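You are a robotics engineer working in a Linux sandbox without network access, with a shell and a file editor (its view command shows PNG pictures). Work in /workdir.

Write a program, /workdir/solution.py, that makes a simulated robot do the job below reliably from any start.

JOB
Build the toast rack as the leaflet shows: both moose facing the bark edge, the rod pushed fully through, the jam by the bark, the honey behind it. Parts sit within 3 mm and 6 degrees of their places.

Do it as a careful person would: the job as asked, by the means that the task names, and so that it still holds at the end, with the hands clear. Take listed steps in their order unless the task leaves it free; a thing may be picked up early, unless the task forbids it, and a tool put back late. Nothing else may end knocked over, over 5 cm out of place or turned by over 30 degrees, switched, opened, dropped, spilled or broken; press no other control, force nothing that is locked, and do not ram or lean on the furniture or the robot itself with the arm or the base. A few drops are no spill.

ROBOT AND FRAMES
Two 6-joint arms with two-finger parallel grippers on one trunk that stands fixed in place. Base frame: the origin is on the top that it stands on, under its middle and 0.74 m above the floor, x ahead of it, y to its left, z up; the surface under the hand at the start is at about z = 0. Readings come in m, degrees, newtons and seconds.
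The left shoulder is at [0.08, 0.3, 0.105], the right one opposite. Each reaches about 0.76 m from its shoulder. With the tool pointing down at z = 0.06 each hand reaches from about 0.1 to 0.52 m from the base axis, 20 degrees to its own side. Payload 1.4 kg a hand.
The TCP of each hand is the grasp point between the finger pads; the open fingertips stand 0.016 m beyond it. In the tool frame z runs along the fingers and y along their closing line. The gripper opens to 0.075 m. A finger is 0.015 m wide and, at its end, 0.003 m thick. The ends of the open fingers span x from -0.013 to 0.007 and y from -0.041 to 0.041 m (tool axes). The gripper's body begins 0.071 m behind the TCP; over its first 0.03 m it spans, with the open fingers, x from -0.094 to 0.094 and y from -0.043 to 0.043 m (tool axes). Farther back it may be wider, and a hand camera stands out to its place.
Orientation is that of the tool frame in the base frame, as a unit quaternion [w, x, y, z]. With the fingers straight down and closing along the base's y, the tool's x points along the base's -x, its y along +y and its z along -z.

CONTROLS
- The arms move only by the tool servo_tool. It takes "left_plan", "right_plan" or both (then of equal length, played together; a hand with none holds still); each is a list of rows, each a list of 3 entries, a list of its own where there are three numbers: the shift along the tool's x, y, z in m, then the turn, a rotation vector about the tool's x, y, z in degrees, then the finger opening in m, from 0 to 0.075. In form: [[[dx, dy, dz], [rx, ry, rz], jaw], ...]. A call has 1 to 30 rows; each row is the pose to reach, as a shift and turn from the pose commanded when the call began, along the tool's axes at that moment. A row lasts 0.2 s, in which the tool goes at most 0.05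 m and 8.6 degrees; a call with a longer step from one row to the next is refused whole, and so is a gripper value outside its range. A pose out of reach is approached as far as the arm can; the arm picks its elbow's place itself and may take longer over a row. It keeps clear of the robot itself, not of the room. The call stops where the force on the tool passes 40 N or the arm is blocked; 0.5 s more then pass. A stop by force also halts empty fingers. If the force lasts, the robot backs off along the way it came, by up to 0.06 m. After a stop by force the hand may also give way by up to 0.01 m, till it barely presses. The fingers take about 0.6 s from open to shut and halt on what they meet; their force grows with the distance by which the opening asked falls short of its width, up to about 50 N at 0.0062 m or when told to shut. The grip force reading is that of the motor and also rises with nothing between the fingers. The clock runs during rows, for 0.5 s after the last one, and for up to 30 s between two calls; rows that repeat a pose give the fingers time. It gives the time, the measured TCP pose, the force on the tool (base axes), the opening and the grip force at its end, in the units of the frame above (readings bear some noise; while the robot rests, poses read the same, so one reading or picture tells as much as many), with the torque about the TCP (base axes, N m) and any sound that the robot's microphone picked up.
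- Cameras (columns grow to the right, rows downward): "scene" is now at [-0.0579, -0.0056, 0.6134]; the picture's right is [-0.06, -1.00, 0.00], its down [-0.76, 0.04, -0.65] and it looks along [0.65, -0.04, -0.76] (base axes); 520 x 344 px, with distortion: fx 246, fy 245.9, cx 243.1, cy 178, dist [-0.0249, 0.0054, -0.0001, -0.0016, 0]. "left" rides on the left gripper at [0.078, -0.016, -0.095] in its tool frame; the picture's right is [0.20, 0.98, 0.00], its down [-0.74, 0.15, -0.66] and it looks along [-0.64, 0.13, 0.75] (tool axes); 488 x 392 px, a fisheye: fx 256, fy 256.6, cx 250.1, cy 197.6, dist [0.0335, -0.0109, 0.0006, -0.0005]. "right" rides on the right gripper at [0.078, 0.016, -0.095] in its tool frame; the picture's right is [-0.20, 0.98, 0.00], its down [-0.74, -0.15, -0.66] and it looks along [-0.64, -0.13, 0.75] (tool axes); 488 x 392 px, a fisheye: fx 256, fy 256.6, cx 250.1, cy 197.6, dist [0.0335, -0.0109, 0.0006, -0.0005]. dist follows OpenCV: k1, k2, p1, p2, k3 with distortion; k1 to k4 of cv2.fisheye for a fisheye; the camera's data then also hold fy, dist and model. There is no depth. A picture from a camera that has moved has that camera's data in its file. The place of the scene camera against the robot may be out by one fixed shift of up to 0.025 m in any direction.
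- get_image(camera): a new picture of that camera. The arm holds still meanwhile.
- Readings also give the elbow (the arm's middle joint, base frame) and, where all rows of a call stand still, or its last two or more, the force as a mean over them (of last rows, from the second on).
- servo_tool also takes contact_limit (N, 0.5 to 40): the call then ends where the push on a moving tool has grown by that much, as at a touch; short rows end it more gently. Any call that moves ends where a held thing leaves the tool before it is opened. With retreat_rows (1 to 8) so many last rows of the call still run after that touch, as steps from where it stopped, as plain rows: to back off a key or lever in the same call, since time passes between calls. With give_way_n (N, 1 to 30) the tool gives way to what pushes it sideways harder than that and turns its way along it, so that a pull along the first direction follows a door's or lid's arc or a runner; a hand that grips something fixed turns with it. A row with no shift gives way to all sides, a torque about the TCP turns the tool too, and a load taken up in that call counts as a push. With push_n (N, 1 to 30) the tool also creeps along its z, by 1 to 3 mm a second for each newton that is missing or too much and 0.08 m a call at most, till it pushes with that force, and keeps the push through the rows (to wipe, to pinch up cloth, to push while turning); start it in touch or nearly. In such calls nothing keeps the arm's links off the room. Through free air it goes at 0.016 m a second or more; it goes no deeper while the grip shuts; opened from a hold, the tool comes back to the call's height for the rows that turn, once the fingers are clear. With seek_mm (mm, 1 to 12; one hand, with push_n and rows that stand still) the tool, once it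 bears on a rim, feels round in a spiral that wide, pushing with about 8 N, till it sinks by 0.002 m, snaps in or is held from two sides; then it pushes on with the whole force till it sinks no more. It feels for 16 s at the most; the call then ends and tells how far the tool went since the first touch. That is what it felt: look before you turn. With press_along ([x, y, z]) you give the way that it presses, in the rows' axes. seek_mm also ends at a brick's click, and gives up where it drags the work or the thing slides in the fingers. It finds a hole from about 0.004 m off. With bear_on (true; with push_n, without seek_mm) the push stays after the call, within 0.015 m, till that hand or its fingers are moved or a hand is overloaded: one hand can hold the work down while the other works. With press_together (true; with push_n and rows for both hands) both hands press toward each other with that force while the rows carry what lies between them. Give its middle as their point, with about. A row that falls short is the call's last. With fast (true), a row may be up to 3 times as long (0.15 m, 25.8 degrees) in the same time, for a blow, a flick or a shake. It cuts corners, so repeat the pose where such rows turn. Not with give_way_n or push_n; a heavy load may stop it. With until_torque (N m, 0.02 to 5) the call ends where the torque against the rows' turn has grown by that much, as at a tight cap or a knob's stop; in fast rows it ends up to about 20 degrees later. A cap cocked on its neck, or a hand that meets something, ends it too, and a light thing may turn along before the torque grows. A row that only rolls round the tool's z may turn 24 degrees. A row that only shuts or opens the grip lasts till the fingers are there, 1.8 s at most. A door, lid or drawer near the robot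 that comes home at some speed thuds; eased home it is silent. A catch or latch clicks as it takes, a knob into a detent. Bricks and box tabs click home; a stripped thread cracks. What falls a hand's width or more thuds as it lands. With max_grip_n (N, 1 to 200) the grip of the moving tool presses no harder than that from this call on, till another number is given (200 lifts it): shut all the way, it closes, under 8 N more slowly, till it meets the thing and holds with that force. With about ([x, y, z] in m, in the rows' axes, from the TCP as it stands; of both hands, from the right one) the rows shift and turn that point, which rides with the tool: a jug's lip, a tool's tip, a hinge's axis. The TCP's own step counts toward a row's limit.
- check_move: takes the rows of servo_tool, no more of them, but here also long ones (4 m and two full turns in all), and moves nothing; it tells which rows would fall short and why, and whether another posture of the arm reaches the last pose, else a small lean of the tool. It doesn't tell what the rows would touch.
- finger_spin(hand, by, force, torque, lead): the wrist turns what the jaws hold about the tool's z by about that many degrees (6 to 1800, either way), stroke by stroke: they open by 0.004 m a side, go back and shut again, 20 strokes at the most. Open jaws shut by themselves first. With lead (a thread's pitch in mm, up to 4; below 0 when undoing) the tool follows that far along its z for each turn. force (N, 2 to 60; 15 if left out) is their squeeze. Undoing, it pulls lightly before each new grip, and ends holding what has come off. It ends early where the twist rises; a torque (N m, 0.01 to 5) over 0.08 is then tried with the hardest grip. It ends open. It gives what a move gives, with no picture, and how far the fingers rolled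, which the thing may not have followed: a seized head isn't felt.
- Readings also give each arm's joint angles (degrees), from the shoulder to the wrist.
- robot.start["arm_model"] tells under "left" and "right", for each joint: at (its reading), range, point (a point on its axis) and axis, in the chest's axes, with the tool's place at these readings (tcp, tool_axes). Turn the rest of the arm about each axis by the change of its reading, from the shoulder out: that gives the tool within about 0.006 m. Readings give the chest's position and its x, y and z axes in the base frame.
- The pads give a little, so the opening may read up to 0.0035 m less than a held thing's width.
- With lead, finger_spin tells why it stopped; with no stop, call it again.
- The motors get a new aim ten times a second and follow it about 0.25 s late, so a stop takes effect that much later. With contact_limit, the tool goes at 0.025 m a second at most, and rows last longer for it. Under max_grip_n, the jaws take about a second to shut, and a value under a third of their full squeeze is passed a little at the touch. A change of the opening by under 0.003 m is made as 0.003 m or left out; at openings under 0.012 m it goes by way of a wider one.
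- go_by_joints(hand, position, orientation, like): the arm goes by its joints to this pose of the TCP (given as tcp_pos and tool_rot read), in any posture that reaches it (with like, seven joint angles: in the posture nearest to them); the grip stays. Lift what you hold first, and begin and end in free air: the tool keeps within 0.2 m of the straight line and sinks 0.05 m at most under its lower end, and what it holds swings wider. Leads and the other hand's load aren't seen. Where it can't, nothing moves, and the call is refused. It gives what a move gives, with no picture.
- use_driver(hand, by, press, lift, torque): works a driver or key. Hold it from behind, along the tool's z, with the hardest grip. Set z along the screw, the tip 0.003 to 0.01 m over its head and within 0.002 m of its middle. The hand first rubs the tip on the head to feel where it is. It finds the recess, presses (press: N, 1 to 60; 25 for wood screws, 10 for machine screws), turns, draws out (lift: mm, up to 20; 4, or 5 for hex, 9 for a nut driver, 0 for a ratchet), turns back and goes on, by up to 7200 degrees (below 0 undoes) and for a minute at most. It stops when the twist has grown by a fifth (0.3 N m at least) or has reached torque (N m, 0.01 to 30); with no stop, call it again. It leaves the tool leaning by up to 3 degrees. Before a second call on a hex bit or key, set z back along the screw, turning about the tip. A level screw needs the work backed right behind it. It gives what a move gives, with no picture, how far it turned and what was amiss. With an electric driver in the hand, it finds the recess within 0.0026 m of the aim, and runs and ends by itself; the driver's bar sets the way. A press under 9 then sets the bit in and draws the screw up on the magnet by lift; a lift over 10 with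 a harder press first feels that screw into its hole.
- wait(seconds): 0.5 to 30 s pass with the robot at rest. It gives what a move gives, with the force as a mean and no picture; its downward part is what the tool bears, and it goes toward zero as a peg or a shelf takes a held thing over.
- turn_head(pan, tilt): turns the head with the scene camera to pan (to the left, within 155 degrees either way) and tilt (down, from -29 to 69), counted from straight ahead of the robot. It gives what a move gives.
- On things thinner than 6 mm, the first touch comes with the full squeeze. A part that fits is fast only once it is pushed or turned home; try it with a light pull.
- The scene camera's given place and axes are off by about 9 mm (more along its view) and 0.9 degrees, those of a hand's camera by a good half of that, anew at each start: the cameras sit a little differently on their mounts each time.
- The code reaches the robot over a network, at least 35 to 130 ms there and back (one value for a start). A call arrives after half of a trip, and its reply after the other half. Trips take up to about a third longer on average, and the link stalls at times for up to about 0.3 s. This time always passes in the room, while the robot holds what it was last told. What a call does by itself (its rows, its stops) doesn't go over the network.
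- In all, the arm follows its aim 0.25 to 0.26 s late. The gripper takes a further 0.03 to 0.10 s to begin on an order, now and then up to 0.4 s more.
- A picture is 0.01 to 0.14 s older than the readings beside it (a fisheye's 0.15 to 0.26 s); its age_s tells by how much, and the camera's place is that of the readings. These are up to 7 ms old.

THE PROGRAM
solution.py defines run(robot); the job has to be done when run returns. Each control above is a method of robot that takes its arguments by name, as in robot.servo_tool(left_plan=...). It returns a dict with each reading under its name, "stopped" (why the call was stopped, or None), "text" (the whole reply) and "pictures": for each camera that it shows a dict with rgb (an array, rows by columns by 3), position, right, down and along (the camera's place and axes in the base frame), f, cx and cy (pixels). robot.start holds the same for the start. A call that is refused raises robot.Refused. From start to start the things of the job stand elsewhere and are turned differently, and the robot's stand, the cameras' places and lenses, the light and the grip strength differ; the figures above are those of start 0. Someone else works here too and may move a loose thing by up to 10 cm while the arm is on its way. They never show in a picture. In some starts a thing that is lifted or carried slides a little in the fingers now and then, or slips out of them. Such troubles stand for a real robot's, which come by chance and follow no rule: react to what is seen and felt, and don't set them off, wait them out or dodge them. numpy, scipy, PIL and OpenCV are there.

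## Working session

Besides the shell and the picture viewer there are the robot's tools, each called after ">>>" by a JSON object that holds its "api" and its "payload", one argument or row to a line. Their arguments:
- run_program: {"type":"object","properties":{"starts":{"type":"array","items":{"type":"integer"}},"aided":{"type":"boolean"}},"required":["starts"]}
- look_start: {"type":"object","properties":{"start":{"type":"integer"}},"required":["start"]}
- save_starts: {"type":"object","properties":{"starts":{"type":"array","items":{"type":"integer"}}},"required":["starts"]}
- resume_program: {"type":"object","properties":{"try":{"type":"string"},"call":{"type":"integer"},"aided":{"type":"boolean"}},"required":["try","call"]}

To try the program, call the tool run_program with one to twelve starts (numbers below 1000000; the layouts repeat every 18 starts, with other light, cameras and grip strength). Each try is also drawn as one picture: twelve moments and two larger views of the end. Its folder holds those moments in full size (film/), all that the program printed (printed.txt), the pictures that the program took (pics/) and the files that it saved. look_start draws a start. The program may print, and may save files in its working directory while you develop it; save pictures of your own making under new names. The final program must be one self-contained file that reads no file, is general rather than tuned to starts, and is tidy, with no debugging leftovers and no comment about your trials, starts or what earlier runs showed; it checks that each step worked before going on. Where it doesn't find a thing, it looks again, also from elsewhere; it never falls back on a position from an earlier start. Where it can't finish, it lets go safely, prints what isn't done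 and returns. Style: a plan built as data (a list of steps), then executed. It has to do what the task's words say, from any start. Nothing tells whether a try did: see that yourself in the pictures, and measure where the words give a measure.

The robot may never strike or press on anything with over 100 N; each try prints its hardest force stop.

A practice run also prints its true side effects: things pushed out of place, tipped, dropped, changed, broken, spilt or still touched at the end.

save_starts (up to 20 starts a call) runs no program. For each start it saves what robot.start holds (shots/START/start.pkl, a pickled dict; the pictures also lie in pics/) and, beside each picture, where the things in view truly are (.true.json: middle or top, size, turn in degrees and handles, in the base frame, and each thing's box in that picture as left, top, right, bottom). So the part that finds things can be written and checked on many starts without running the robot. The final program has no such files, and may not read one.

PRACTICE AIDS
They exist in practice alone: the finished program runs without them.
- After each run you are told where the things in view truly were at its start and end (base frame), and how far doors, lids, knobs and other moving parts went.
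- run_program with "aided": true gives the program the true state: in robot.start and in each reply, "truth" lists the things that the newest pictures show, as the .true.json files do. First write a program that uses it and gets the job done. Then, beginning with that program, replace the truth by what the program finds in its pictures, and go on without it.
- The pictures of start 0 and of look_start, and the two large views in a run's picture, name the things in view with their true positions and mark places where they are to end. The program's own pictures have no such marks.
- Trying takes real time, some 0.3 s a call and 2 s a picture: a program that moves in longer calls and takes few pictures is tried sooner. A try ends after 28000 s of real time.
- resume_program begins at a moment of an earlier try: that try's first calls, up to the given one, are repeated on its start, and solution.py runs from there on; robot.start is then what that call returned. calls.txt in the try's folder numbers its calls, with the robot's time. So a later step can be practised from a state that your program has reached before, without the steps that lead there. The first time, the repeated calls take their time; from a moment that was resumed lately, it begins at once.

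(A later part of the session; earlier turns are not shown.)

```bash
cd /workdir; ls; wc -l src/*; cat build.sh; cat src/a_kit.py
```

```text
blk0.pkl
blockfit.py
build.sh
cal0.py
calfit0.py
calfit1.py
calfit2.py
calg.py
calls.py
cols.py
cpl.py
e1.py
e2.py
e3.py
explib.py
fake.py
falls0.pkl
falls1.pkl
feas.py
fing.pkl
fing.py
gam.py
held.pkl
held.py
jartest.py
kin.py
lag.py
lag2.py
lib.py
lo.py
moved.py
pics
r10.pkl
rect.py
rect2.py
refit.py
replay.py
runs
settle.out
settle.py
shapefit.py
sheet.py
shots
show.py
solution.py
src
src_old
start0
t1.py
t10.out
t10.py
t11.py
t12.py
t2.py
t3.py
t4.py
t5.py
t6.py
t7.py
t8.py
t9.py
tones.py
up.py
v
vis.py
x0.py
x1.py
x2.py
x3.py
   307 src/a_kit.py
   111 src/b_arm.py
   154 src/c_see.py
   166 src/d_belief.py
   137 src/e_find.py
   237 src/f_move.py
   273 src/g_look.py
   209 src/h_hold.py
   172 src/i_grips.py
   174 src/j_build.py
    43 src/k_run.py
    87 src/z_dev.py
  2070 total
#!/bin/bash
# usage: build.sh [dev [xN.py [checkpoint]]|final]   -> lib.py (all modules) and solution.py
cd /workdir
cat src/[a-y]_*.py > lib.py
if [ "$1" = dev ]; then cat lib.py src/z_dev.py $2 > solution.py
  if [ -n "$3" ]; then python -c "
import base64,zlib,sys;print('import base64 as _b\n_CP=_z.decompress(_b.b64decode(%r))'%base64.b64encode(zlib.compress(open('$3','rb').read())))" >> solution.py; fi
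elif [ "$1" = final ]; then cp lib.py solution.py; fi
"""Builds the toast rack: panels into the block, the rod through them, the jars into the wells.

Lengths are millimetres, poses are 4 x 4 matrices, and twists are (shift, rotation vector).
The hand cameras fit outlines of the known parts; one Kalman filter turns those fits into the
places of the parts and the errors of the arms.
"""
from collections import deque, namedtuple
from contextlib import suppress
from copy import copy
from itertools import islice, product

import cv2
import numpy as np
from numpy.linalg import inv, norm
from scipy.sparse.csgraph import dijkstra
from scipy.spatial.transform import Rotation

HANDS = ("left", "right")


class Trouble(Exception):
    """A step did not work."""


class NoWay(Trouble):
    """A hand cannot get to where it should."""


# ---------------------------------------------------------------- geometry

def frame(rotation=np.eye(3), origin=(0, 0, 0)):
    """Poses from rotations and origins, either of which may be a stack."""
    rotation, origin = np.asarray(rotation, float), np.asarray(origin, float)
    pose = np.zeros(np.broadcast_shapes(rotation.shape[:-2], origin.shape[:-1]) + (4, 4))
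    pose[..., :3, :3], pose[..., :3, 3], pose[..., 3, 3] = rotation, origin, 1
    return pose


def shift(x=0.0, y=0.0, z=0.0):
    return frame(origin=np.stack(np.broadcast_arrays(x, y, z), -1))


def turn(axis, degrees):
    angle = np.radians(degrees)
    i, j = {"x": (1, 2), "y": (2, 0), "z": (0, 1)}[axis]
    pose = frame(origin=np.zeros(np.shape(angle) + (3,)))
    pose[..., i, i] = pose[..., j, j] = np.cos(angle)
    pose[..., j, i], pose[..., i, j] = np.sin(angle), -np.sin(angle)
    return pose


def from_twist(twist):
    twist = np.asarray(twist, float)
    return frame(Rotation.from_rotvec(twist[..., 3:]).as_matrix(), twist[..., :3])


def to_twist(pose):
    return np.concatenate([pose[..., :3, 3], Rotation.from_matrix(pose[..., :3, :3]).as_rotvec()], -1)


def adjoint(pose):
    """Takes a twist in the axes of the pose to the axes that the pose is given in."""
    rotation = pose[:3, :3]
    return np.block([[rotation, np.cross(pose[:3, 3], rotation.T).T], [np.zeros((3, 3)), rotation]])


def apply(pose, points):
    return np.asarray(points, float) @ np.swapaxes(pose[..., :3, :3], -1, -2) + pose[..., None, :3, 3]


def unit(vectors):
    return vectors / (norm(vectors, axis=-1, keepdims=True) + 1e-12)


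def spread(millimetres, degrees):
    """Standard deviations of a twist."""
    return np.r_[np.broadcast_to(millimetres, 3), np.radians(np.broadcast_to(degrees, 3))]


def along(corners, spacing, closed=True):
    """Points and directions at the middles of equal pieces of the sides of a polygon."""
    corners = np.asarray(corners, float)
    points, directions = [], []
    for a, b in zip(corners, np.roll(corners, -1, 0) if closed else corners[1:]):
        count = max(1, round(norm(b - a) / spacing))
        points += [a + (b - a) * (k + 0.5) / count for k in range(count)]
        directions += [unit(b - a)] * count
    return np.array(points), np.array(directions)


DOWN = turn("y", 180)


# ---------------------------------------------------------------- shapes

PALE, DARK, GREEN, BROWN, RED, YELLOW, AMBER, SCARLET = range(8)

# Each tone as a mix of the logarithms of red, green and blue; it is about 1 higher on a thing than around it.
TONES = np.float32([(0.8, 0.9, 0.3), (-0.571, -0.643, -0.214), (-2.5, 2.5, 0), (2.5, -4.167, 0), (2, -2, 0), (-6, 10, -4),
                    (0, 2.5, -2.5), (1.5, -0.5, 0)])

Outline = namedtuple("Outline", "points directions outward tones")


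def subset(outline, keep):
    return Outline(*(column[keep] for column in outline))


class Section:
    """Signed distance to a plane polygon."""

    def __init__(self, corners):
        corners = np.asarray(corners, float)
        self.low, self.high = corners.min(0) - 40, corners.max(0) + 40
        image = np.zeros(((self.high - self.low) * 2 + 2).astype(int)[::-1], np.uint8)
        cv2.fillPoly(image, [np.round((corners - self.low) * 2).astype(np.int32)], 1)
        outside, inside = (cv2.distanceTransform(part, cv2.DIST_L2, 5) for part in (1 - image, image))
        self.field = (outside - inside) / 2

    def distance(self, u, v):
        near_u, near_v = np.clip(u, self.low[0], self.high[0]), np.clip(v, self.low[1], self.high[1])
        inner = self.field[((near_v - self.low[1]) * 2 + 0.5).astype(int), ((near_u - self.low[0]) * 2 + 0.5).astype(int)]
        return inner + np.hypot(u - near_u, v - near_v)


class Solid:
    """A polyhedron made of rings of corners, joined by quadrilaterals and capped at both ends."""

    convex = False

    def __init__(self, rings, tones):
        self.corners = rings.reshape(-1, 3)
        self.middle = (self.corners.min(0) + self.corners.max(0)) / 2
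        self.radius = norm(self.corners - self.middle, axis=1).max()
        self.tones, self.colour = set(tones), tones[-1]
        index = np.arange(len(self.corners)).reshape(rings.shape[:2])
        onward = np.roll(index, -1, 1)
        bands = np.stack([index[:-1], onward[:-1], onward[1:], index[1:]], -1).reshape(-1, 4)
        self.faces = [index[0, ::-1], index[-1], *bands]
        self.centres = np.array([self.corners[face].mean(0) for face in self.faces])
        normals = np.array([np.cross(self.corners[f], self.corners[np.roll(f, -1)]).sum(0) for f in self.faces])
        self.normals = unit(normals) * np.sign((normals * self.centres).sum())
        sides = {}
        for number, face in enumerate(self.faces):
            for a, b in zip(face, np.roll(face, -1)):
                sides.setdefault((min(a, b), max(a, b)), []).append(number)
        columns = []
        for (a, b), pair in sides.items():
            points, directions = along(self.corners[[a, b]], 2.0, closed=False)
            count = len(points)
            columns.append((points, directions, np.tile(pair, (count, 1)), np.full(count, tones[a // rings.shape[1]])))
        self.points, self.directions, self.sides, self.point_tones = map(np.concatenate, zip(*columns))
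        self.cloud = self.points[np.unique(self.points // 8, axis=0, return_index=True)[1]]

    def front(self, eye):
        """Which faces are turned to the eye; a cap that is seen at a graze only mirrors the room, and does not count."""
        return (self.normals * unit(eye - self.centres)).sum(1) > 0.17 * (np.arange(len(self.faces)) < 2)

    def outline(self, eye):
        """The edges that part faces turned to the eye from the others."""
        rim = np.not_equal(*self.front(eye)[self.sides].T)
        outward = unit(np.cross(self.directions[rim], self.points[rim] - eye))
        outward *= np.sign((outward * self.normals[self.sides[rim]].sum(1)).sum(1))[:, None]
        return Outline(self.points[rim], self.directions[rim], outward, self.point_tones[rim])


class Prism(Solid):
    """A polygon in x and z, drawn out along y."""

    def __init__(self, corners, width, tone):
        self.polygon, self.width, self.section = np.array(corners, float), width, Section(corners)
        ring = np.concatenate([np.linspace(a, b, int(norm(b - a) // 25) + 1, endpoint=False)
                               for a, b in zip(self.polygon, np.roll(self.polygon, -1, 0))])
        super().__init__(np.array([np.insert(ring, 1, y, 1) for y in (-width / 2, width / 2)]), [tone] * 2)

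    def distance(self, points):
        flat = self.section.distance(points[..., 0], points[..., 2])
        side = np.abs(points[..., 1]) - self.width / 2
        return np.hypot(np.maximum(flat, 0), np.maximum(side, 0)) + np.minimum(np.maximum(flat, side), 0)


class Lathe(Solid):
    """A profile of (radius, z, tone), turned about z."""

    def __init__(self, profile):
        radii, heights, tones = np.array(profile).T
        self.section = Section(np.c_[np.r_[radii, -radii[::-1]], np.r_[heights, heights[::-1]]])
        angles = np.arange(32) * np.pi / 16
        rings = [np.c_[r * np.cos(angles), r * np.sin(angles), np.full(32, z)] for r, z in zip(radii, heights)]
        super().__init__(np.array(rings), tones.astype(int))

    def distance(self, points):
        return self.section.distance(np.hypot(points[..., 0], points[..., 1]), points[..., 2])


class Jar(Lathe):
    """A jar, known by its outline and by the seam under its lid, where a tone falls off upward or downward."""

    convex = True

    def __init__(self, body, lid, seam, sense):
        super().__init__([(19.3, -24.5, body), (21.3, -22.3, body), (21.3, 15.5, lid), (21.3, 24.5, lid)])
        self.colour = body
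        ring = np.c_[np.cos(np.arange(48) * np.pi / 24), np.sin(np.arange(48) * np.pi / 24), np.zeros(48)]
        self.seam = Outline(ring * 21.2 + (0, 0, 15.3), np.cross(ring, (0, 0, 1)), np.tile((0, 0, sense), (48, 1)), np.full(48, seam))

    def outline(self, eye):
        facing = (unit(eye - self.seam.points) * self.seam.points * (1, 1, 0)).sum(1) > 5
        return Outline(*map(np.concatenate, zip(super().outline(eye), subset(self.seam, facing))))


class Rimmed(Prism):
    """A pale thing, known by the rims in the plane of its top: holes run clockwise, its border the other way."""

    convex = True

    def __init__(self, corners, width, top, rims):
        super().__init__(corners, width, PALE)
        rims = [along(rim, 3.5 if np.ptp(rim, axis=0).max() < 50 else 8.0) for rim in rims]
        points, directions = (np.insert(np.concatenate(column), 2, 0, 1) for column in zip(*rims))
        directions = directions @ top[:3, :3].T
        self.rims = Outline(apply(top, points), directions, np.cross(directions, top[:3, 2]), np.full(len(points), PALE))

    def outline(self, eye):
        return self.rims


# ---------------------------------------------------------------- the kit

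BOX = np.array([(1, 1), (1, -1), (-1, -1), (-1, 1)])
RING = np.c_[np.cos(np.arange(36) * np.pi / 18), -np.sin(np.arange(36) * np.pi / 18)]


def slot_rim(slot):
    return apply(slot, np.insert(BOX * (20.75, 3.8), 2, 0, 1))[:, :2]


# Block: the origin is the middle of its top, x leads away from the bark and y towards the wells.
BLOCK_HEIGHT, WELL_DEPTH = 34.0, 14.0
SLOTS = [shift(1.0, 42.5 - 26.0 * k) for k in range(7)]
WELLS = {"jam": (-28.1, 97.6), "honey": (30.0, 97.6)}
BLOCK = Rimmed([(-59, 0), (-59, -BLOCK_HEIGHT), (61, -BLOCK_HEIGHT), (61, 0)], 265.0, shift(),
                [*map(slot_rim, SLOTS), *(RING * 22.5 + well for well in WELLS.values()), BOX[::-1] * (59.6, 132.1) + (1, 0)])

# Parts boards: the origin is the middle of the underside, and two rails with two seats each run along y.
SEATS = [shift(x, y, 26.5) @ turn("z", -90) for x in (5, 90) for y in (57.8, -57.8)]
BOARD = Rimmed([(-125, 0), (125, 0), (125, 10), (103, 10), (103, 26), (77, 26), (77, 10), (18, 10), (18, 26),
                 (-8, 26), (-8, 10), (-125, 10)], 230.0, shift(z=26), [*map(slot_rim, SEATS)])

# Leaflet: the origin is the middle of its lower edge, and it leans back along x.
LEAFLET = Rimmed([(0, 0), (193, 0), (159, 265)], 420.0, turn("y", -59), [BOX[::-1] * (154.5, 210) + (154.5, 0)])

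# Panels: the origin is the middle of the root of the tab, x leads away from the head and z up.
TAB_WIDTH, TAB_DEPTH, THICKNESS, HOLE_HEIGHT = 40.0, 14.0, 6.0, 12.0


def panel(figure, tone):
    half = TAB_WIDTH / 2
    foot = [(-40, 22), (-40, 0), (-half, 0), (-half, -TAB_DEPTH), (half, -TAB_DEPTH), (half, 0), (40, 0), (40, 22)]
    return Prism(foot + figure, THICKNESS, tone)


def fir(top):
    tiers = [(36.7, 0.0), (15.3, 0.36), (28.1, 0.338), (9.5, 0.67), (19.2, 0.649), (0.9, 1.0)]
    side = [(x, 22 + part * (top - 22)) for x, part in tiers]
    return panel(side + [(-x, z) for x, z in side[::-1]], GREEN)


MOOSE = panel([(32.5, 22), (31.7, 42.9), (37.4, 55), (29.4, 59.3), (7.6, 58), (-6.1, 62.2), (-14.3, 68.9), (-11.5, 74.5),
               (-0.7, 73.2), (10.1, 78.4), (11.5, 85.2), (4.8, 80.3), (2.1, 87.9), (-2, 80.4), (-6, 89.3), (-10.1, 81),
               (-15.5, 89.3), (-16.7, 78.5), (-23.6, 78.4), (-25, 89.3), (-29, 82.5), (-35.7, 90.4), (-34.4, 78.7),
               (-27.6, 73.2), (-37, 63.6), (-34.4, 58.4), (-26.6, 59.5), (-22.2, 42.1), (-22.1, 22)], BROWN)
SMALL_FIR, MEDIUM_FIR, TALL_FIR = fir(78.0), fir(98.0), fir(118.0)

# Rod: the origin is the inner face of the knob, and z leads to the point.
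ROD_LENGTH, KNOB_LENGTH = 172.0, 22.0
ROD = Lathe([(7.5, -KNOB_LENGTH, BROWN), (9, 1.5 - KNOB_LENGTH, BROWN), (9, 0, BROWN),
             *((3.8, z, AMBER) for z in (0, 40, 80, 120, ROD_LENGTH - 9)), (1.1, ROD_LENGTH, AMBER)])

# Jars: the origin is the middle, and z leads to the lid.
JAR_HEIGHT = 49.0
JARS = {"jam": Jar(RED, RED, SCARLET, -1), "honey": Jar(AMBER, YELLOW, RED, 1)}

# What each board brings, and where on it.
PACKING = {
    "moose board": {"first moose": (MOOSE, SEATS[0]), "second moose": (MOOSE, SEATS[1]), "tall fir": (TALL_FIR, SEATS[3])},
    "fir board": {"first small fir": (SMALL_FIR, SEATS[0]), "second small fir": (SMALL_FIR, SEATS[1]),
                  "first medium fir": (MEDIUM_FIR, SEATS[2]), "second medium fir": (MEDIUM_FIR, SEATS[3]),
                  "rod": (ROD, shift(-95, -75, 27) @ turn("x", -90))},
}
PARTS = {name: shape for packing in PACKING.values() for name, (shape, _) in packing.items()} | JARS

# Where a thing is to stand: what carries it, and its pose there.
Place = namedtuple("Place", "parent local")

LINE_UP = (MOOSE, SMALL_FIR, MEDIUM_FIR, TALL_FIR, MEDIUM_FIR, SMALL_FIR, MOOSE)
ROD_HOME = Place("block", SLOTS[-1] @ shift(0, -THICKNESS / 2, HOLE_HEIGHT) @ turn("x", -90))


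def rod_at(depth):
    """The place of the rod with its point so far past the face of the last moose."""
    return Place("block", ROD_HOME.local @ shift(z=depth - ROD_LENGTH))


def well_of(name):
    return Place("block", shift(*WELLS[name], JAR_HEIGHT / 2 - WELL_DEPTH))
```

```bash
cd /workdir; cat src/b_arm.py src/c_see.py
```

```text
# ---------------------------------------------------------------- arms and hands

# One finger, with y counted outward from its pad: elbow, knee, tip outside, tip inside, heel, far edge.
FINGER = np.array([(6.9, 24.5, -52.9), (6.9, 7.4, -12.0), (6.8, 2.6, 15.4), (5.7, 0.3, 16.1), (-7.9, -0.4, 11.5),
                   (-53.6, 2.6, -38.9)])
FINGER_ROOT = np.array([(7, 5.5, -66), (7, 25.5, -66), (-70, 5.5, -71), (-66, 25.5, -71)])
OPEN = 75.0


class Fingers:
    """The outline of a hand's fingers as its own camera sees them."""

    convex = True

    def __init__(self, gap):
        self.gap = gap

    def outline(self, eye):
        parts = []
        for side in (1, -1):
            corners = (FINGER + (0, self.gap / 2, 0)) * (1, side, 1)
            for k, outward in enumerate([(0, side, 0), (0, side, 0), (0, 0, 1), (0, -side, 0), (0, -side, 0)]):
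                if k < 3 or self.gap / 2 - eye[1] * side > 6:
                    points, directions = along(corners[k:k + 2], 3.0, closed=False)
                    keep = slice(1, -1) if len(points) > 2 else slice(None)
                    parts += [(p, d, outward, DARK) for p, d in zip(points[keep], directions[keep])]
        return Outline(*map(np.array, zip(*parts)))


def hand_parts(gap):
    """The corners of the convex pieces of a hand: fingers and body, and last its wrist and camera."""
    tip = np.r_[FINGER[1:5], [(-30, 1, -12), (-26, 7.4, -12)]]
    wedge = np.r_[FINGER[[0, 1, 5]], tip[-2:], [(7, 1, -12), (-50, 24.5, -53)], FINGER_ROOT]
    fingers = [(piece + (0, gap / 2, 0)) * (1, side, 1) for piece in (tip, wedge) for side in (1, -1)]
    body = np.array([(x, y, z) for x in (10, -94) for y in (-48, 48) for z in (-66, -101)])
    wrist = np.array([(x, y, z) for x in (-10, -80) for y in (-40, 40) for z in (-100, -260)])
    camera = np.array([(x, y, z) for x in (70, 122) for y in (-42, 42) for z in (-92, -140)])
    return fingers + [body, wrist, camera]


class Arm:
    """Kinematics of one arm; joint angles are degrees and may be stacks."""

    def __init__(self, start, hand):
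        model = start["arm_model"][hand]
        moving = [k for k, axis in enumerate(model["axis"]) if any(axis)]
        at = np.array(model["at"])[moving]
        self.low, self.high = np.array(model["range"])[moving].T
        points = (np.array(model["point"] + [model["tcp"]])[moving + [-1]] + start["chest position"]) * 1000
        axes = np.array(model["axis"])[moving]
        self.base = points[0] * (1, 1, 0)
        plane = apply(turn("z", -at[0] * axes[0, 2]), points - self.base)
        self.shoulder = plane[1] * (1, 0, 1)
        upper, fore = np.diff(plane[1:4], axis=0)
        self.upper, self.fore = norm(upper), norm(fore)
        self.crook = np.degrees(np.arctan2(fore[0], fore[2])) - at[1] - at[2]
        wrist = points[4] + axes[4] * ((points[5] - points[4]) @ axes[4])
        self.drop = norm(wrist - points[3])
        self.tool = np.array(model["tool_axes"]) @ (points[6] - wrist) * (1, 0, 1)

    def links(self, q):
        """The frames at the six joints, and the tool."""
        q = np.moveaxis(np.asarray(q, float), -1, 0)
        steps = [shift(*self.base) @ turn("z", -q[0]), shift(*self.shoulder) @ turn("y", q[1]),
                 shift(z=self.upper) @ turn("y", q[2] + self.crook),
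                 shift(z=self.fore) @ turn("y", q[3] - self.crook - 180),
                 shift(z=-self.drop) @ turn("x", q[4] - 90), turn("z", q[5]), DOWN @ shift(*self.tool)]
        frames = steps[:1]
        for step in steps[1:]:
            frames.append(frames[-1] @ step)
        return frames

    def pose(self, q):
        return self.links(q)[-1]

    def jacobian(self, q):
        """Twist of the tool, in base axes, for each degree of each joint."""
        axes = [(0, 0, -1), (0, 1, 0), (0, 1, 0), (0, 1, 0), (1, 0, 0), (0, 0, 1)]
        return np.radians([adjoint(link)[:, 3:] @ axis for link, axis in zip(self.links(q), axes)]).T

    def joints(self, pose):
        """Joint angles for a tool pose; not a number where it is beyond reach."""
        wrist = pose[..., :3, 3] - pose[..., :3, :3] @ self.tool - self.base
        swing = np.degrees(np.arctan2(wrist[..., 1], wrist[..., 0]))
        r = turn("z", -swing) @ pose @ DOWN
        pitch = np.arctan2(r[..., 0, 2], r[..., 2, 2])
        lean = np.degrees(np.arcsin(np.clip(-r[..., 1, 2], -1, 1)))
        roll = np.degrees(np.arctan2(r[..., 1, 0], r[..., 1, 1]))
        out = np.hypot(wrist[..., 0], wrist[..., 1]) + self.drop * np.sin(pitch) - self.shoulder[0]
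        up = wrist[..., 2] + self.drop * np.cos(pitch) - self.shoulder[2]
        with np.errstate(invalid="ignore"):
            bend = np.arccos((out ** 2 + up ** 2 - self.upper ** 2 - self.fore ** 2) / (2 * self.upper * self.fore))
        lift = np.degrees(np.arctan2(out, up) - np.arctan2(self.fore * np.sin(bend), self.upper + self.fore * np.cos(bend)))
        elbow = np.degrees(bend) - self.crook
        return np.stack([-swing, lift, elbow, np.degrees(pitch) + 180 - lift - elbow, lean + 90, roll], -1)

    def leeway(self, q):
        """Degrees that are left to the nearest joint stop or to the stretched arm."""
        room = np.minimum(q - self.low, self.high - q).min(-1)
        return np.nan_to_num(np.minimum(room, q[..., 2] + self.crook - 15), nan=-99)

    def error_terms(self, q):
        """Shapes that the difference between true and read joint angles takes: zero, gearing and sag."""
        links = self.links(q)
        weight = apply(links[5], [(0, 0, -40)])[..., 0, :]
        sag = [np.cross(weight - link[..., :3, 3], (0, 0, -1))[..., None, :] @ link[..., :3, axis, None]
               for link, axis in zip(links, (2, 1, 1, 1, 0, 2))]
        sag = np.stack(sag, -1)[..., 0, 0, :] / (1, 300, 250, 100, 100, 1)
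        return np.stack([np.ones_like(sag), (q - np.array([0, 15, 100, 55, 90, 0])) / 60, sag - (0, 1, 1, 0, 0, 0)], -2)


# ---------------------------------------------------------------- pictures

def camera_pose(data):
    axes = Rotation.from_matrix(np.array([data["right"], data["down"], data["along"]]).T)
    return frame(axes.as_matrix(), np.array(data["position"]) * 1000)


def sample(image, pixels):
    """Bilinear values of an image at any array of pixels."""
    flat = pixels.reshape(-1, 2).astype(np.float32)
    grid = np.concatenate([flat, np.zeros((-len(flat) % 512, 2), np.float32)]).reshape(-1, 512, 2)
    values = cv2.remap(image, grid, None, cv2.INTER_LINEAR, borderMode=cv2.BORDER_REPLICATE)
    return values.reshape((-1,) + image.shape[2:])[:len(flat)].reshape(pixels.shape[:-1] + image.shape[2:])


class Picture:
    """One picture of a hand's fisheye camera, with the joint angles and openings of both hands at its time."""

    def __init__(self, data, hand, joints, gaps):
        self.hand, self.joints, self.gaps = hand, dict(joints), dict(gaps)
        self.focal, self.centre = np.array([data["f"], data["fy"]]), np.array([data["cx"], data["cy"]])
        self.bending = np.r_[data["dist"][::-1], 1]
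        self.rgb = cv2.GaussianBlur(data["rgb"].astype(np.float32), (0, 0), 0.6)
        self.logs = np.log(self.rgb + 6)
        rows, columns = np.indices(self.rgb.shape[:2])
        self.lens = (np.hypot(columns - self.centre[0], rows - self.centre[1]) < self.focal[0] * 1.03).astype(np.uint8)
        self.lens[:4] = self.lens[-4:] = self.lens[:, :4] = self.lens[:, -4:] = 0
        self.clear = self.lens

    def project(self, points):
        radius = np.hypot(points[..., 0], points[..., 1]) + 1e-9
        angle = np.arctan2(radius, points[..., 2])
        scale = angle * np.polyval(self.bending, np.minimum(angle, 1.4) ** 2) / radius
        return points[..., :2] * scale[..., None] * self.focal + self.centre

    def rays(self, pixels):
        plane = (pixels - self.centre) / self.focal
        radius = norm(plane, axis=-1, keepdims=True)
        angle = radius
        for _ in range(4):
            angle = radius / np.polyval(self.bending, angle ** 2)
        return np.concatenate([unit(plane) * np.sin(angle), np.cos(angle)], -1)

    def mask_hands(self, tools):
        """Marks what the hands hide; tools holds their poses in the camera's frame."""
        hidden = np.zeros_like(self.lens)
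        for hand, tool in tools.items():
            for corners in hand_parts(self.gaps[hand])[:-2 if hand == self.hand else None]:
                points = apply(tool, corners)
                if points[:, 2].max() > 5:
                    flat = (points[:, :2] / np.maximum(points[:, 2:], 5)).astype(np.float32)
                    rim = along(points[cv2.convexHull(flat, returnPoints=False)[:, 0]], 3.0)[0]
                    cv2.fillPoly(hidden, [np.round(self.project(rim)).astype(np.int32)], 1)
        self.clear = self.lens * (1 - cv2.dilate(hidden, np.ones((7, 7), np.uint8)))

    @staticmethod
    def within(mask, pixels):
        u, v = np.moveaxis(np.round(pixels).astype(int), -1, 0)
        return mask[np.clip(v, 0, mask.shape[0] - 1), np.clip(u, 0, mask.shape[1] - 1)] > 0

    def tone(self, tones, pixels, blur=0.0):
        """How strong tones are at the pixels; the last axis but one runs with tones."""
        logs = cv2.GaussianBlur(self.logs, (0, 0), blur) if blur else self.logs
        return np.einsum("...nc,nc->...n", sample(logs, pixels), TONES[tones])

    def trace(self, outline, pose):
        """Pixels of an outline and its outward normals there; pose is the thing's in the camera's frame."""
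        pixels, ahead, beside = (self.project(apply(pose, outline.points + step))
                                 for step in (0, outline.directions * 0.1, outline.outward * 0.1))
        normals = unit(ahead - pixels)[:, ::-1] * (-1, 1)
        return pixels, normals * np.sign(((beside - pixels) * normals).sum(1))[:, None]

    def outline(self, shape, pose):
        """The evenly spaced part of a shape's outline that neither the hand nor the shape itself hides."""
        eye = inv(pose)[:3, 3]
        outline = shape.outline(eye)
        pixels, normals = self.trace(outline, pose)
        keep = self.within(self.lens if isinstance(shape, Fingers) else self.clear, pixels)
        if keep.any() and not shape.convex:
            cover = np.zeros(np.multiply(self.lens.shape, 2), np.uint8)
            corners = np.round(self.project(apply(pose, shape.corners)) * 16).astype(np.int32)
            for number in np.flatnonzero(shape.front(eye)):
                cv2.fillPoly(cover, [corners[shape.faces[number]]], 1, shift=3)
            for depth, covered in ((-1.2, True), (1.2, False), (2.5, False)):
                keep &= self.within(cover, (pixels + normals * depth) * 2) == covered
        cells = np.c_[np.round(pixels / 3), np.round(normals)][keep]
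        return subset(outline, np.flatnonzero(keep)[np.unique(cells, axis=0, return_index=True)[1]])

    def edges(self, pixels, normals, tones, reach):
        """For each pixel: how far out along its normal the edge lies, less the bleed of its bright side, and whether there is one."""
        steps = np.arange(-reach - 2, reach + 2.1, 0.5)
        lines = pixels + normals * steps[:, None, None] + normals[:, ::-1] * (-1, 1) * np.array([-1, 0, 1])[:, None, None, None]
        colour, tone = sample(self.rgb, lines).mean(0), self.tone(tones, lines).mean(0)
        slope = norm(colour[5:-1] - colour[1:-5], axis=-1)
        before, here, after = slope[:-2], slope[1:-1], slope[2:]
        drop, steps = tone[1:-7] - tone[7:-1], steps[4:-4]
        merit = (here >= before) * (here > after) * (drop > 0.25) * np.sqrt(here) * np.minimum(drop, 1)
        best = np.argmax(merit * np.exp(-(steps[:, None] / reach) ** 2), 0), np.arange(len(pixels))
        refined = 0.25 * (before - after)[best] / np.minimum((before - 2 * here + after)[best], -1e-6)
        inner, outer = ((side[best].mean(-1) + 1) ** 2.2 for side in (colour[1:-7], colour[7:-1]))
        bleed = 0.45 * (outer - inner) / (outer + inner)
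        return steps[best[0]] + np.clip(refined, -0.25, 0.25) + bleed, merit[best] > 0

    def sensitivity(self, outline, pose, normals):
        """Pixels that each outline point moves along its normal for a twist of the thing."""
        steps = spread(0.01, 0.005)
        moved = self.project(apply(pose @ from_twist(np.diag(steps)), outline.points))
        return (((moved - self.project(apply(pose, outline.points))) * normals).sum(-1) / steps[:, None]).T


Fit = namedtuple("Fit", "twist information count share")


def fit_outline(picture, shape, pose, cov, visible, guess=None):
    """Fits a shape whose pose in the camera's frame is known within cov, a covariance of its twist."""
    rng = np.random.default_rng(0)
    twist, scatter, prior = np.zeros(6), cov * 2, inv(cov)
    if guess is not None:
        twist, scatter = to_twist(inv(pose) @ guess), inv(prior / 2 + np.diag(spread(4, 3) ** -2))
    for _ in range(7):
        now = pose @ from_twist(twist)
        outline = visible(picture.outline(shape, now), twist)
        if len(outline.points) < 12:
            return Fit(twist, None, 0, 0.0)
        pixels, normals = picture.trace(outline, now)
        slopes = picture.sensitivity(outline, now, normals)
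        doubt = np.sqrt(np.einsum("ni,ij,nj->n", slopes, scatter, slopes).mean())
        if doubt < 1.2:
            break
        few = rng.permutation(len(pixels))[:120]
        trials = twist + rng.normal(size=(900, 6)) @ np.linalg.cholesky(scatter).T
        moved = picture.project(apply(pose @ from_twist(trials), outline.points[few]))
        width = np.clip(doubt * 0.35, 1.5, 5)
        inner, outer = picture.tone(outline.tones[few], np.array([moved - normals[few] * width, moved + normals[few] * width]), width * 0.4)
        scores = np.clip(inner - outer, -0.5, 1).mean(1) - 0.004 * np.einsum("ni,ij,nj->n", trials, prior, trials)
        best = np.argsort(-scores)[:25]
        twist = trials[best[:6]].mean(0)
        scatter = np.cov(trials[best].T) + scatter * 0.05
    for reach in (3.5, 2.5, 2.0, 2.0):
        now = pose @ from_twist(twist)
        pixels, normals = picture.trace(outline, now)
        slopes = picture.sensitivity(outline, now, normals)
        offsets, found = picture.edges(pixels, normals, outline.tones, reach)
        step = np.zeros(6)
        for _ in range(4):
            misses = offsets - slopes @ step
            weights = found / (1 + (misses / (reach * 0.25)) ** 2) / (0.35 ** 2 * (1 + found.sum() / 25))
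            information = slopes.T @ (slopes * weights[:, None])
            step = np.linalg.solve(information + prior, slopes.T @ (weights * offsets) - prior @ twist)
        twist = twist + step
    good = found & (np.abs(misses) < 0.9)
    return Fit(twist, information, int(good.sum()), good.mean())
```

```bash
cd /workdir; cat src/d_belief.py src/e_find.py
```

```text
# ---------------------------------------------------------------- what is believed

class Thing:
    """A frame that rides on a parent, with the rows of its twist in the filter."""

    def __init__(self, parent, local, shape, rows):
        self.parent, self.local, self.shape, self.rows = parent, local, shape, rows


class Belief:
    """Kalman filter over the places of all things and the errors of both arms."""

    ERROR = np.array([[1.5, 1.5, 1.5, 2.0, 2.0, 2.5], [0.3, 0.3, 0.3, 0.5, 0.5, 0.5], [0.01, 0.6, 0.6, 0.6, 0.6, 0.01],
                      [0.15, 0.15, 0.15, 0.2, 0.2, 0.3]])

    def __init__(self, arms):
        self.arms, self.things, self.cov = arms, {}, np.zeros((0, 0))
        self.errors = {hand: np.zeros_like(self.ERROR) for hand in arms}
        self.rows = {hand: self.grow(self.ERROR.ravel()) for hand in arms}
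        self.joints = {}

    def copy(self):
        twin = copy(self)
        twin.cov, twin.joints = self.cov.copy(), dict(self.joints)
        twin.errors = {hand: errors.copy() for hand, errors in self.errors.items()}
        twin.things = {name: copy(thing) for name, thing in self.things.items()}
        return twin

    def adopt(self, twin):
        vars(self).update(vars(twin))

    def grow(self, sigma):
        size = len(self.cov)
        self.cov = np.pad(self.cov, (0, len(sigma)))
        self.cov[size:, size:] = np.diag(sigma ** 2)
        return slice(size, len(self.cov))

    def put(self, name, parent, local, sigma, shape=None, about=np.eye(4)):
        """Enters a thing, or forgets where it was and enters it anew."""
        if name not in self.things:
            self.things[name] = Thing(parent, local, shape, self.grow(sigma))
        thing = self.things[name]
        thing.parent, thing.local = parent, local
        self.cov[thing.rows], self.cov[:, thing.rows] = 0, 0
        self.loosen(name, sigma, about)

    def forget(self, name):
        for child in self.children(name):
            self.forget(child)
        self.things.pop(name, None)

    def loosen(self, name, sigma, about=np.eye(4)):
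        """Adds doubt about a thing, given in the axes of a pose in its frame."""
        rows, root = self.things[name].rows, adjoint(about) * sigma
        self.cov[rows, rows] += root @ root.T

    def note_joints(self, hand, joints):
        """Takes new joint readings; the play that was seen in the joints fades as they move."""
        travel = np.abs(joints - self.joints.get(hand, joints))
        kept = np.exp(-travel.mean() / 30 - travel / 40 - 0.08 * np.minimum(travel / 0.3, 1))
        rows = np.arange(len(self.cov))[self.rows[hand]][-6:]
        self.errors[hand][-1] *= kept
        self.cov[rows] *= kept[:, None]
        self.cov[:, rows] *= kept
        self.cov[rows, rows] += (1 - kept ** 2) * self.ERROR[-1] ** 2
        self.joints[hand] = joints

    def joint_error(self, hand, joints):
        return (self.arms[hand].error_terms(joints) * self.errors[hand][:-1]).sum(-2) + self.errors[hand][-1]

    def true_joints(self, hand):
        return self.joints[hand] + self.joint_error(hand, self.joints[hand])

    def locate(self, name):
        """The pose of a frame, and its twist in base axes for each row of the filter."""
        if name is None:
            return np.eye(4), np.zeros((6, len(self.cov)))
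        if name in self.arms:
            arm, joints = self.arms[name], self.true_joints(name)
            terms = np.r_[arm.error_terms(self.joints[name]), np.ones((1, 6))]
            slopes = np.zeros((6, len(self.cov)))
            slopes[:, self.rows[name]] = (arm.jacobian(joints)[:, None] * terms).reshape(6, -1)
            return arm.pose(joints), slopes
        thing = self.things[name]
        pose, slopes = self.locate(thing.parent)
        pose = pose @ thing.local
        slopes[:, thing.rows] += adjoint(pose)
        return pose, slopes

    def pose(self, name):
        if name in self.things:
            return self.pose(self.things[name].parent) @ self.things[name].local
        return self.arms[name].pose(self.true_joints(name)) if name else np.eye(4)

    def middle(self, name):
        return apply(self.pose(name), [self.things[name].shape.middle])[0]

    def children(self, name):
        return [child for child, thing in self.things.items() if thing.parent == name]

    def relative(self, name, other):
        """The pose of a frame in another, and its twist in its own axes for each row of the filter."""
        (pose, slopes), (base, base_slopes) = self.locate(name), self.locate(other)
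        return inv(base) @ pose, adjoint(inv(pose)) @ (slopes - base_slopes)

    def correct(self, slopes, cov, twist, information):
        """Takes in a fit: the twist found under the prior cov, and the information that it adds."""
        gain = self.cov @ slopes.T
        change = gain @ np.linalg.solve(cov, twist)
        self.cov = self.cov - gain @ np.linalg.solve(np.eye(6) + information @ cov, information) @ gain.T
        self.cov = (self.cov + self.cov.T) / 2
        for hand, rows in self.rows.items():
            self.errors[hand] += change[rows].reshape(self.ERROR.shape)
        for thing in self.things.values():
            thing.local = thing.local @ from_twist(change[thing.rows])

    def solids(self, but=()):
        """Names, shapes and inverse poses of the things that take up room."""
        return [(name, thing.shape, inv(self.pose(name))) for name, thing in self.things.items()
                if isinstance(thing.shape, Solid) and name not in but]

    def camera(self, picture):
        """Goes back to the moment of a picture and gives the pose of its camera."""
        for hand, joints in picture.joints.items():
            self.note_joints(hand, joints)
        camera = self.pose(picture.hand + " camera")
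        picture.mask_hands({hand: inv(camera) @ self.pose(hand) for hand in self.arms})
        return camera

    def sight(self, eye, rays, tones, but=()):
        """For each ray: how far it goes before it meets a thing, and whether any thing on it has one of the tones."""
        depths, alike = np.full(len(rays), 2000.0), np.zeros(len(rays), bool)
        for _, shape, back in self.solids(but):
            start, ways = apply(back, [eye])[0], rays @ back[:3, :3].T
            nearest = ways @ (shape.middle - start)
            near = np.flatnonzero(norm(start + ways * nearest[:, None] - shape.middle, axis=1) < shape.radius + 3)
            steps = nearest[near, None] + np.arange(-shape.radius, shape.radius, 4.0)
            hits = (steps > 0) & (shape.distance(start + ways[near, None] * steps[..., None]) < (0 if PALE in shape.tones else 2))
            depths[near] = np.minimum(depths[near], np.where(hits, steps, 2000).min(1))
            alike[near] |= hits.any(1) & bool(shape.tones & tones - {PALE})
        return depths, alike

    def unhidden(self, name, eye):
        """A filter for a thing's outline: drops what lies behind other things or before things of its own tone."""
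        def visible(outline, twist):
            ways = apply(self.pose(name) @ from_twist(twist), outline.points) - eye
            depths, alike = self.sight(eye, unit(ways), self.things[name].shape.tones, but=[name])
            return subset(outline, (depths > norm(ways, axis=1) + 1) & ~alike)
        return visible

    def observe(self, picture, name, least=0.5, guess=None):
        """Fits a thing, or the hand's own fingers, and gives the share of the outline found, or 0 if it is not believed."""
        camera = self.camera(picture)
        pose, slopes = self.relative(name, picture.hand + " camera")
        cov = slopes @ self.cov @ slopes.T + np.diag(spread(0.1, 0.05) ** 2)
        if name in self.arms:
            fit = fit_outline(picture, Fingers(picture.gaps[name]), pose, cov, lambda outline, _: outline)
        else:
            fit = fit_outline(picture, self.things[name].shape, pose, cov, self.unhidden(name, camera[:3, 3]),
                              None if guess is None else inv(camera) @ guess)
        if fit.count < 15 or fit.share < least or fit.twist @ np.linalg.solve(cov, fit.twist) > 50:
            return 0.0
        self.correct(slopes, cov, fit.twist, fit.information)
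        return fit.share


# ---------------------------------------------------------------- searching

GRID = 3.0


def sweep(belief, pictures, parts, attitudes, centre, extent):
    """Tries a group of shapes in each attitude all over a patch of the table; gives the best pose of each, best first."""
    margin = max(norm(apply(local, shape.corners), axis=1).max() for shape, local in parts) + 2 * GRID
    rim, half = int(margin / GRID), (np.broadcast_to(extent, 2) / GRID).astype(int)
    xs, ys = (centre[k] + GRID * np.arange(-half[k] - rim, half[k] + rim + 1) for k in (0, 1))
    floor = np.stack(np.meshgrid(xs, ys, [0.0], indexing="ij"), -1)[:, :, 0]
    scores = np.zeros((len(attitudes), *(2 * half + 1)), np.float32)
    rng = np.random.default_rng(0)
    for picture in pictures:
        camera = belief.camera(picture)
        back, eye = inv(camera), camera[:3, 3] - (*centre[:2], 0)
        ground, layers = apply(back, floor).astype(np.float32), {}
        logs = np.where(picture.clear[..., None], cv2.GaussianBlur(picture.logs, (0, 0), 0.8), np.nan)
        maps = [logs @ mix for mix in TONES]

        def window(tone, cell):
            if (tone, cell[2]) not in layers:
                layers[tone, cell[2]] = sample(maps[tone], picture.project(ground + np.float32(back[:3, 2] * cell[2] * GRID)))
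            return layers[tone, cell[2]][rim + cell[0]:, rim + cell[1]:][:scores.shape[1], :scores.shape[2]]

        for score, attitude in zip(scores, attitudes):
            for shape, local in parts:
                pose = attitude @ local
                outline = shape.outline(apply(inv(pose), [eye])[0])
                outline = subset(outline, rng.permutation(len(outline.points))[:max(35, 120 // len(parts))])
                inner, outer = (np.round(apply(pose, outline.points + outline.outward * depth) / GRID).astype(int)
                                for depth in (-GRID, GRID))
                for tone, a, b in zip(outline.tones, inner, outer):
                    score += np.fmin(np.fmax(window(tone, a) - window(tone, b), 0), 1) / len(inner) / len(parts)
    found = []
    for score, attitude in zip(scores, attitudes):
        i, j = np.unravel_index(score.argmax(), score.shape)
        found.append((score[i, j], shift(xs[rim + i], ys[rim + j]) @ attitude))
    return sorted(found, key=lambda entry: -entry[0])


def likeness(belief, picture, shape):
    """At half size: how like a shape's colour the picture is where no known thing explains that, and how far known things are."""
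    camera = belief.camera(picture)
    logs, clear = picture.logs[::2, ::2], picture.clear[::2, ::2] > 0
    rays = picture.rays(np.stack(np.indices(clear.shape)[::-1], -1) * 2.0) @ camera[:3, :3].T
    depths, alike = (column.reshape(clear.shape) for column in belief.sight(camera[:3, 3], rays.reshape(-1, 3), {shape.colour}))
    ground = camera[:3, 3] - rays * camera[2, 3] / np.minimum(rays[..., 2:], -1e-3)
    table = clear & (depths > 1000) & (np.abs(ground[..., 0] - 310) < 220) & (np.abs(ground[..., 1] - camera[1, 3]) < 450)
    tones = (logs - np.median(logs[table if table.sum() > 300 else clear], 0)) @ TONES.T
    like = tones[..., shape.colour] - (1.2 if isinstance(shape, Jar) else 0.75)
    if shape.colour != GREEN:
        like = np.minimum(like, 0.6 - tones[..., GREEN])
    return np.clip(like / 0.4, -1, 1).astype(np.float32) * (clear & ~alike), depths.astype(np.float32)


def coloured_spots(belief, pictures, shape):
    """Places on the table where a shape's colour shows, the largest first."""
    spots = []
    for picture in pictures:
        like, camera = likeness(belief, picture, shape)[0], belief.camera(picture)
        _, _, stats, middles = cv2.connectedComponentsWithStats((cv2.blur(like, (2, 2)) > 0.2).astype(np.uint8))
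        for area, middle in zip(stats[1:, cv2.CC_STAT_AREA] * 4, middles[1:] * 2):
            ray = camera[:3, :3] @ picture.rays(middle)
            length = (25 - camera[2, 3]) / min(ray[2], -0.01)
            if 0 < length < 650:
                spots.append((area * (length / picture.focal[0]) ** 2, camera[:3, 3] + ray * length))
    places = []
    for area, place in sorted(spots, key=lambda spot: -spot[0]):
        if area > 40 and 80 < place[0] < 560 and all(norm(place - other) > 35 for other in places):
            places.append(place)
    return places


def jar_guesses(belief, pictures, shape, near):
    """Likely places of a jar that stands, leans or lies near a point, each with its doubt and a bonus."""
    standing = [shift(z=24.5 + z) @ turn("x", flip) for z in (0, 10, BLOCK_HEIGHT - WELL_DEPTH, BLOCK_HEIGHT) for flip in (0, 180)]
    leaning = [shift(z=z) @ turn("z", yaw) @ turn("x", 18) for yaw in range(0, 360, 30) for z in (30, 50)]
    lying = [shift(z=21.5 + z) @ turn("z", yaw) @ turn("x", 90) for yaw in range(0, 360, 15) for z in (0, 10, 30)]
    for attitudes, degrees, bonus in ((standing, (1, 1), 0.04), (leaning, (5, 5), 0), (lying, (1.5, 6), 0)):
        for _, guess in sweep(belief, pictures, [(shape, np.eye(4))], attitudes, near, 45)[:2]:
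            yield Place(None, guess), spread(2.5, (*degrees, 0.1)), bonus


def cover_search(belief, pictures, shape, near):
    """Poses of a panel or the rod near a point that cover its colour best and cut through nothing, with their scores."""
    rng, flat = np.random.default_rng(0), isinstance(shape, Prism)
    core = np.mgrid[-39:40:6, :1, -11:120:6].reshape(3, -1).T if flat else np.outer(np.arange(3, ROD_LENGTH, 4), (0, 0, 1))
    core = core[shape.distance(core) < -1]
    centre = core.mean(0)
    cells = np.moveaxis(np.mgrid[-200:200:4, -200:200:4, -20:160:4], 0, -1) + near * (1, 1, 0)
    room = np.min([cells[..., 2], *(other.distance(apply(back, cells)) for _, other, back in belief.solids())], 0)
    scenes = [(picture, belief.camera(picture), *likeness(belief, picture, shape)) for picture in pictures]

    def score(poses, blur):
        points = apply(poses, core - centre)
        index = np.clip(np.round((points - cells[0, 0, 0]) / 4).astype(int), 0, np.subtract(room.shape, 1))
        total = np.clip((room[tuple(np.moveaxis(index, -1, 0))] + 1) / 6, -1, 0).mean(1)
        for picture, camera, like, depths in scenes:
            ways = apply(inv(camera), points).astype(np.float32)
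            pixels = picture.project(ways) / 2
            gain = sample(cv2.GaussianBlur(np.maximum(like, 0.4 * like), (0, 0), blur), pixels) * (sample(depths, pixels) > norm(ways, axis=-1) - 4)
            facing = np.abs((unit(poses[:, :3, 3] - camera[:3, 3]) * poses[:, :3, 1 if flat else 2]).sum(1))
            total += gain.mean(1) * (0.85 * facing + 0.15 if flat else np.sqrt(1 - facing ** 2)) / len(scenes)
        return total

    poses = frame(Rotation.random(6000, rng).as_matrix(), near * (1, 1, 0) + rng.uniform((-50, -50, 0), (50, 50, 80), (6000, 3)))
    scores = score(poses, 5.0)
    for step, count in zip(np.geomspace(1, 0.06, 28), np.linspace(60, 15, 28).astype(int)):
        twists = rng.normal(size=(count, 30, 6)) * spread(12, 22) * step * (np.arange(30) > 0)[:, None]
        trials = poses[np.argsort(-scores)[:count], None] @ from_twist(twists.reshape(-1, 6)).reshape(count, 30, 4, 4)
        scores = score(trials.reshape(-1, 4, 4), max(4 * step, 0.6)).reshape(count, -1)
        poses, scores = trials[np.arange(count), scores.argmax(1)], scores.max(1)
    found = []
    for k in np.argsort(-scores):
        points = apply(poses[k], core - centre)
        if all(norm(points[:, None] - other, axis=-1).min(1).max() > 8 for _, _, other in found):
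            found.append((scores[k], poses[k] @ shift(*-centre), points))
    return [entry[:2] for entry in found[:4]]


def flat_guesses(belief, pictures, shape, near):
    """Likely places of a panel or the rod near a point, loose or in a hole, each with its doubt and a bonus."""
    found = cover_search(belief, pictures, shape, near)
    if shape is ROD:
        found += [(score, pose @ shift(z=ROD_LENGTH) @ turn("x", 180)) for score, pose in found]
        holes = [rod_at(depth) for depth in range(20, 175, 8)]
    else:
        holes = [Place(parent, hole @ turn("z", flip)) for flip in (0, 180)
                 for parent, row in (("block", SLOTS), *((board, SEATS) for board in PACKING)) for hole in row]
    for score, pose in found:
        yield Place(None, pose), spread(2.5, (3, 3, 0.1 if shape is ROD else 3)), (score - found[0][0]) / 2
    for hole in holes:
        middle = apply(belief.pose(hole.parent) @ hole.local, [shape.middle])
        if norm(middle - apply(found[0][1], [shape.middle])) < (40 if shape is ROD else 15):
            yield hole, spread((0.7, 0.7, 4 if shape is ROD else 1), (1, 1, 0.5)), 0.04
```

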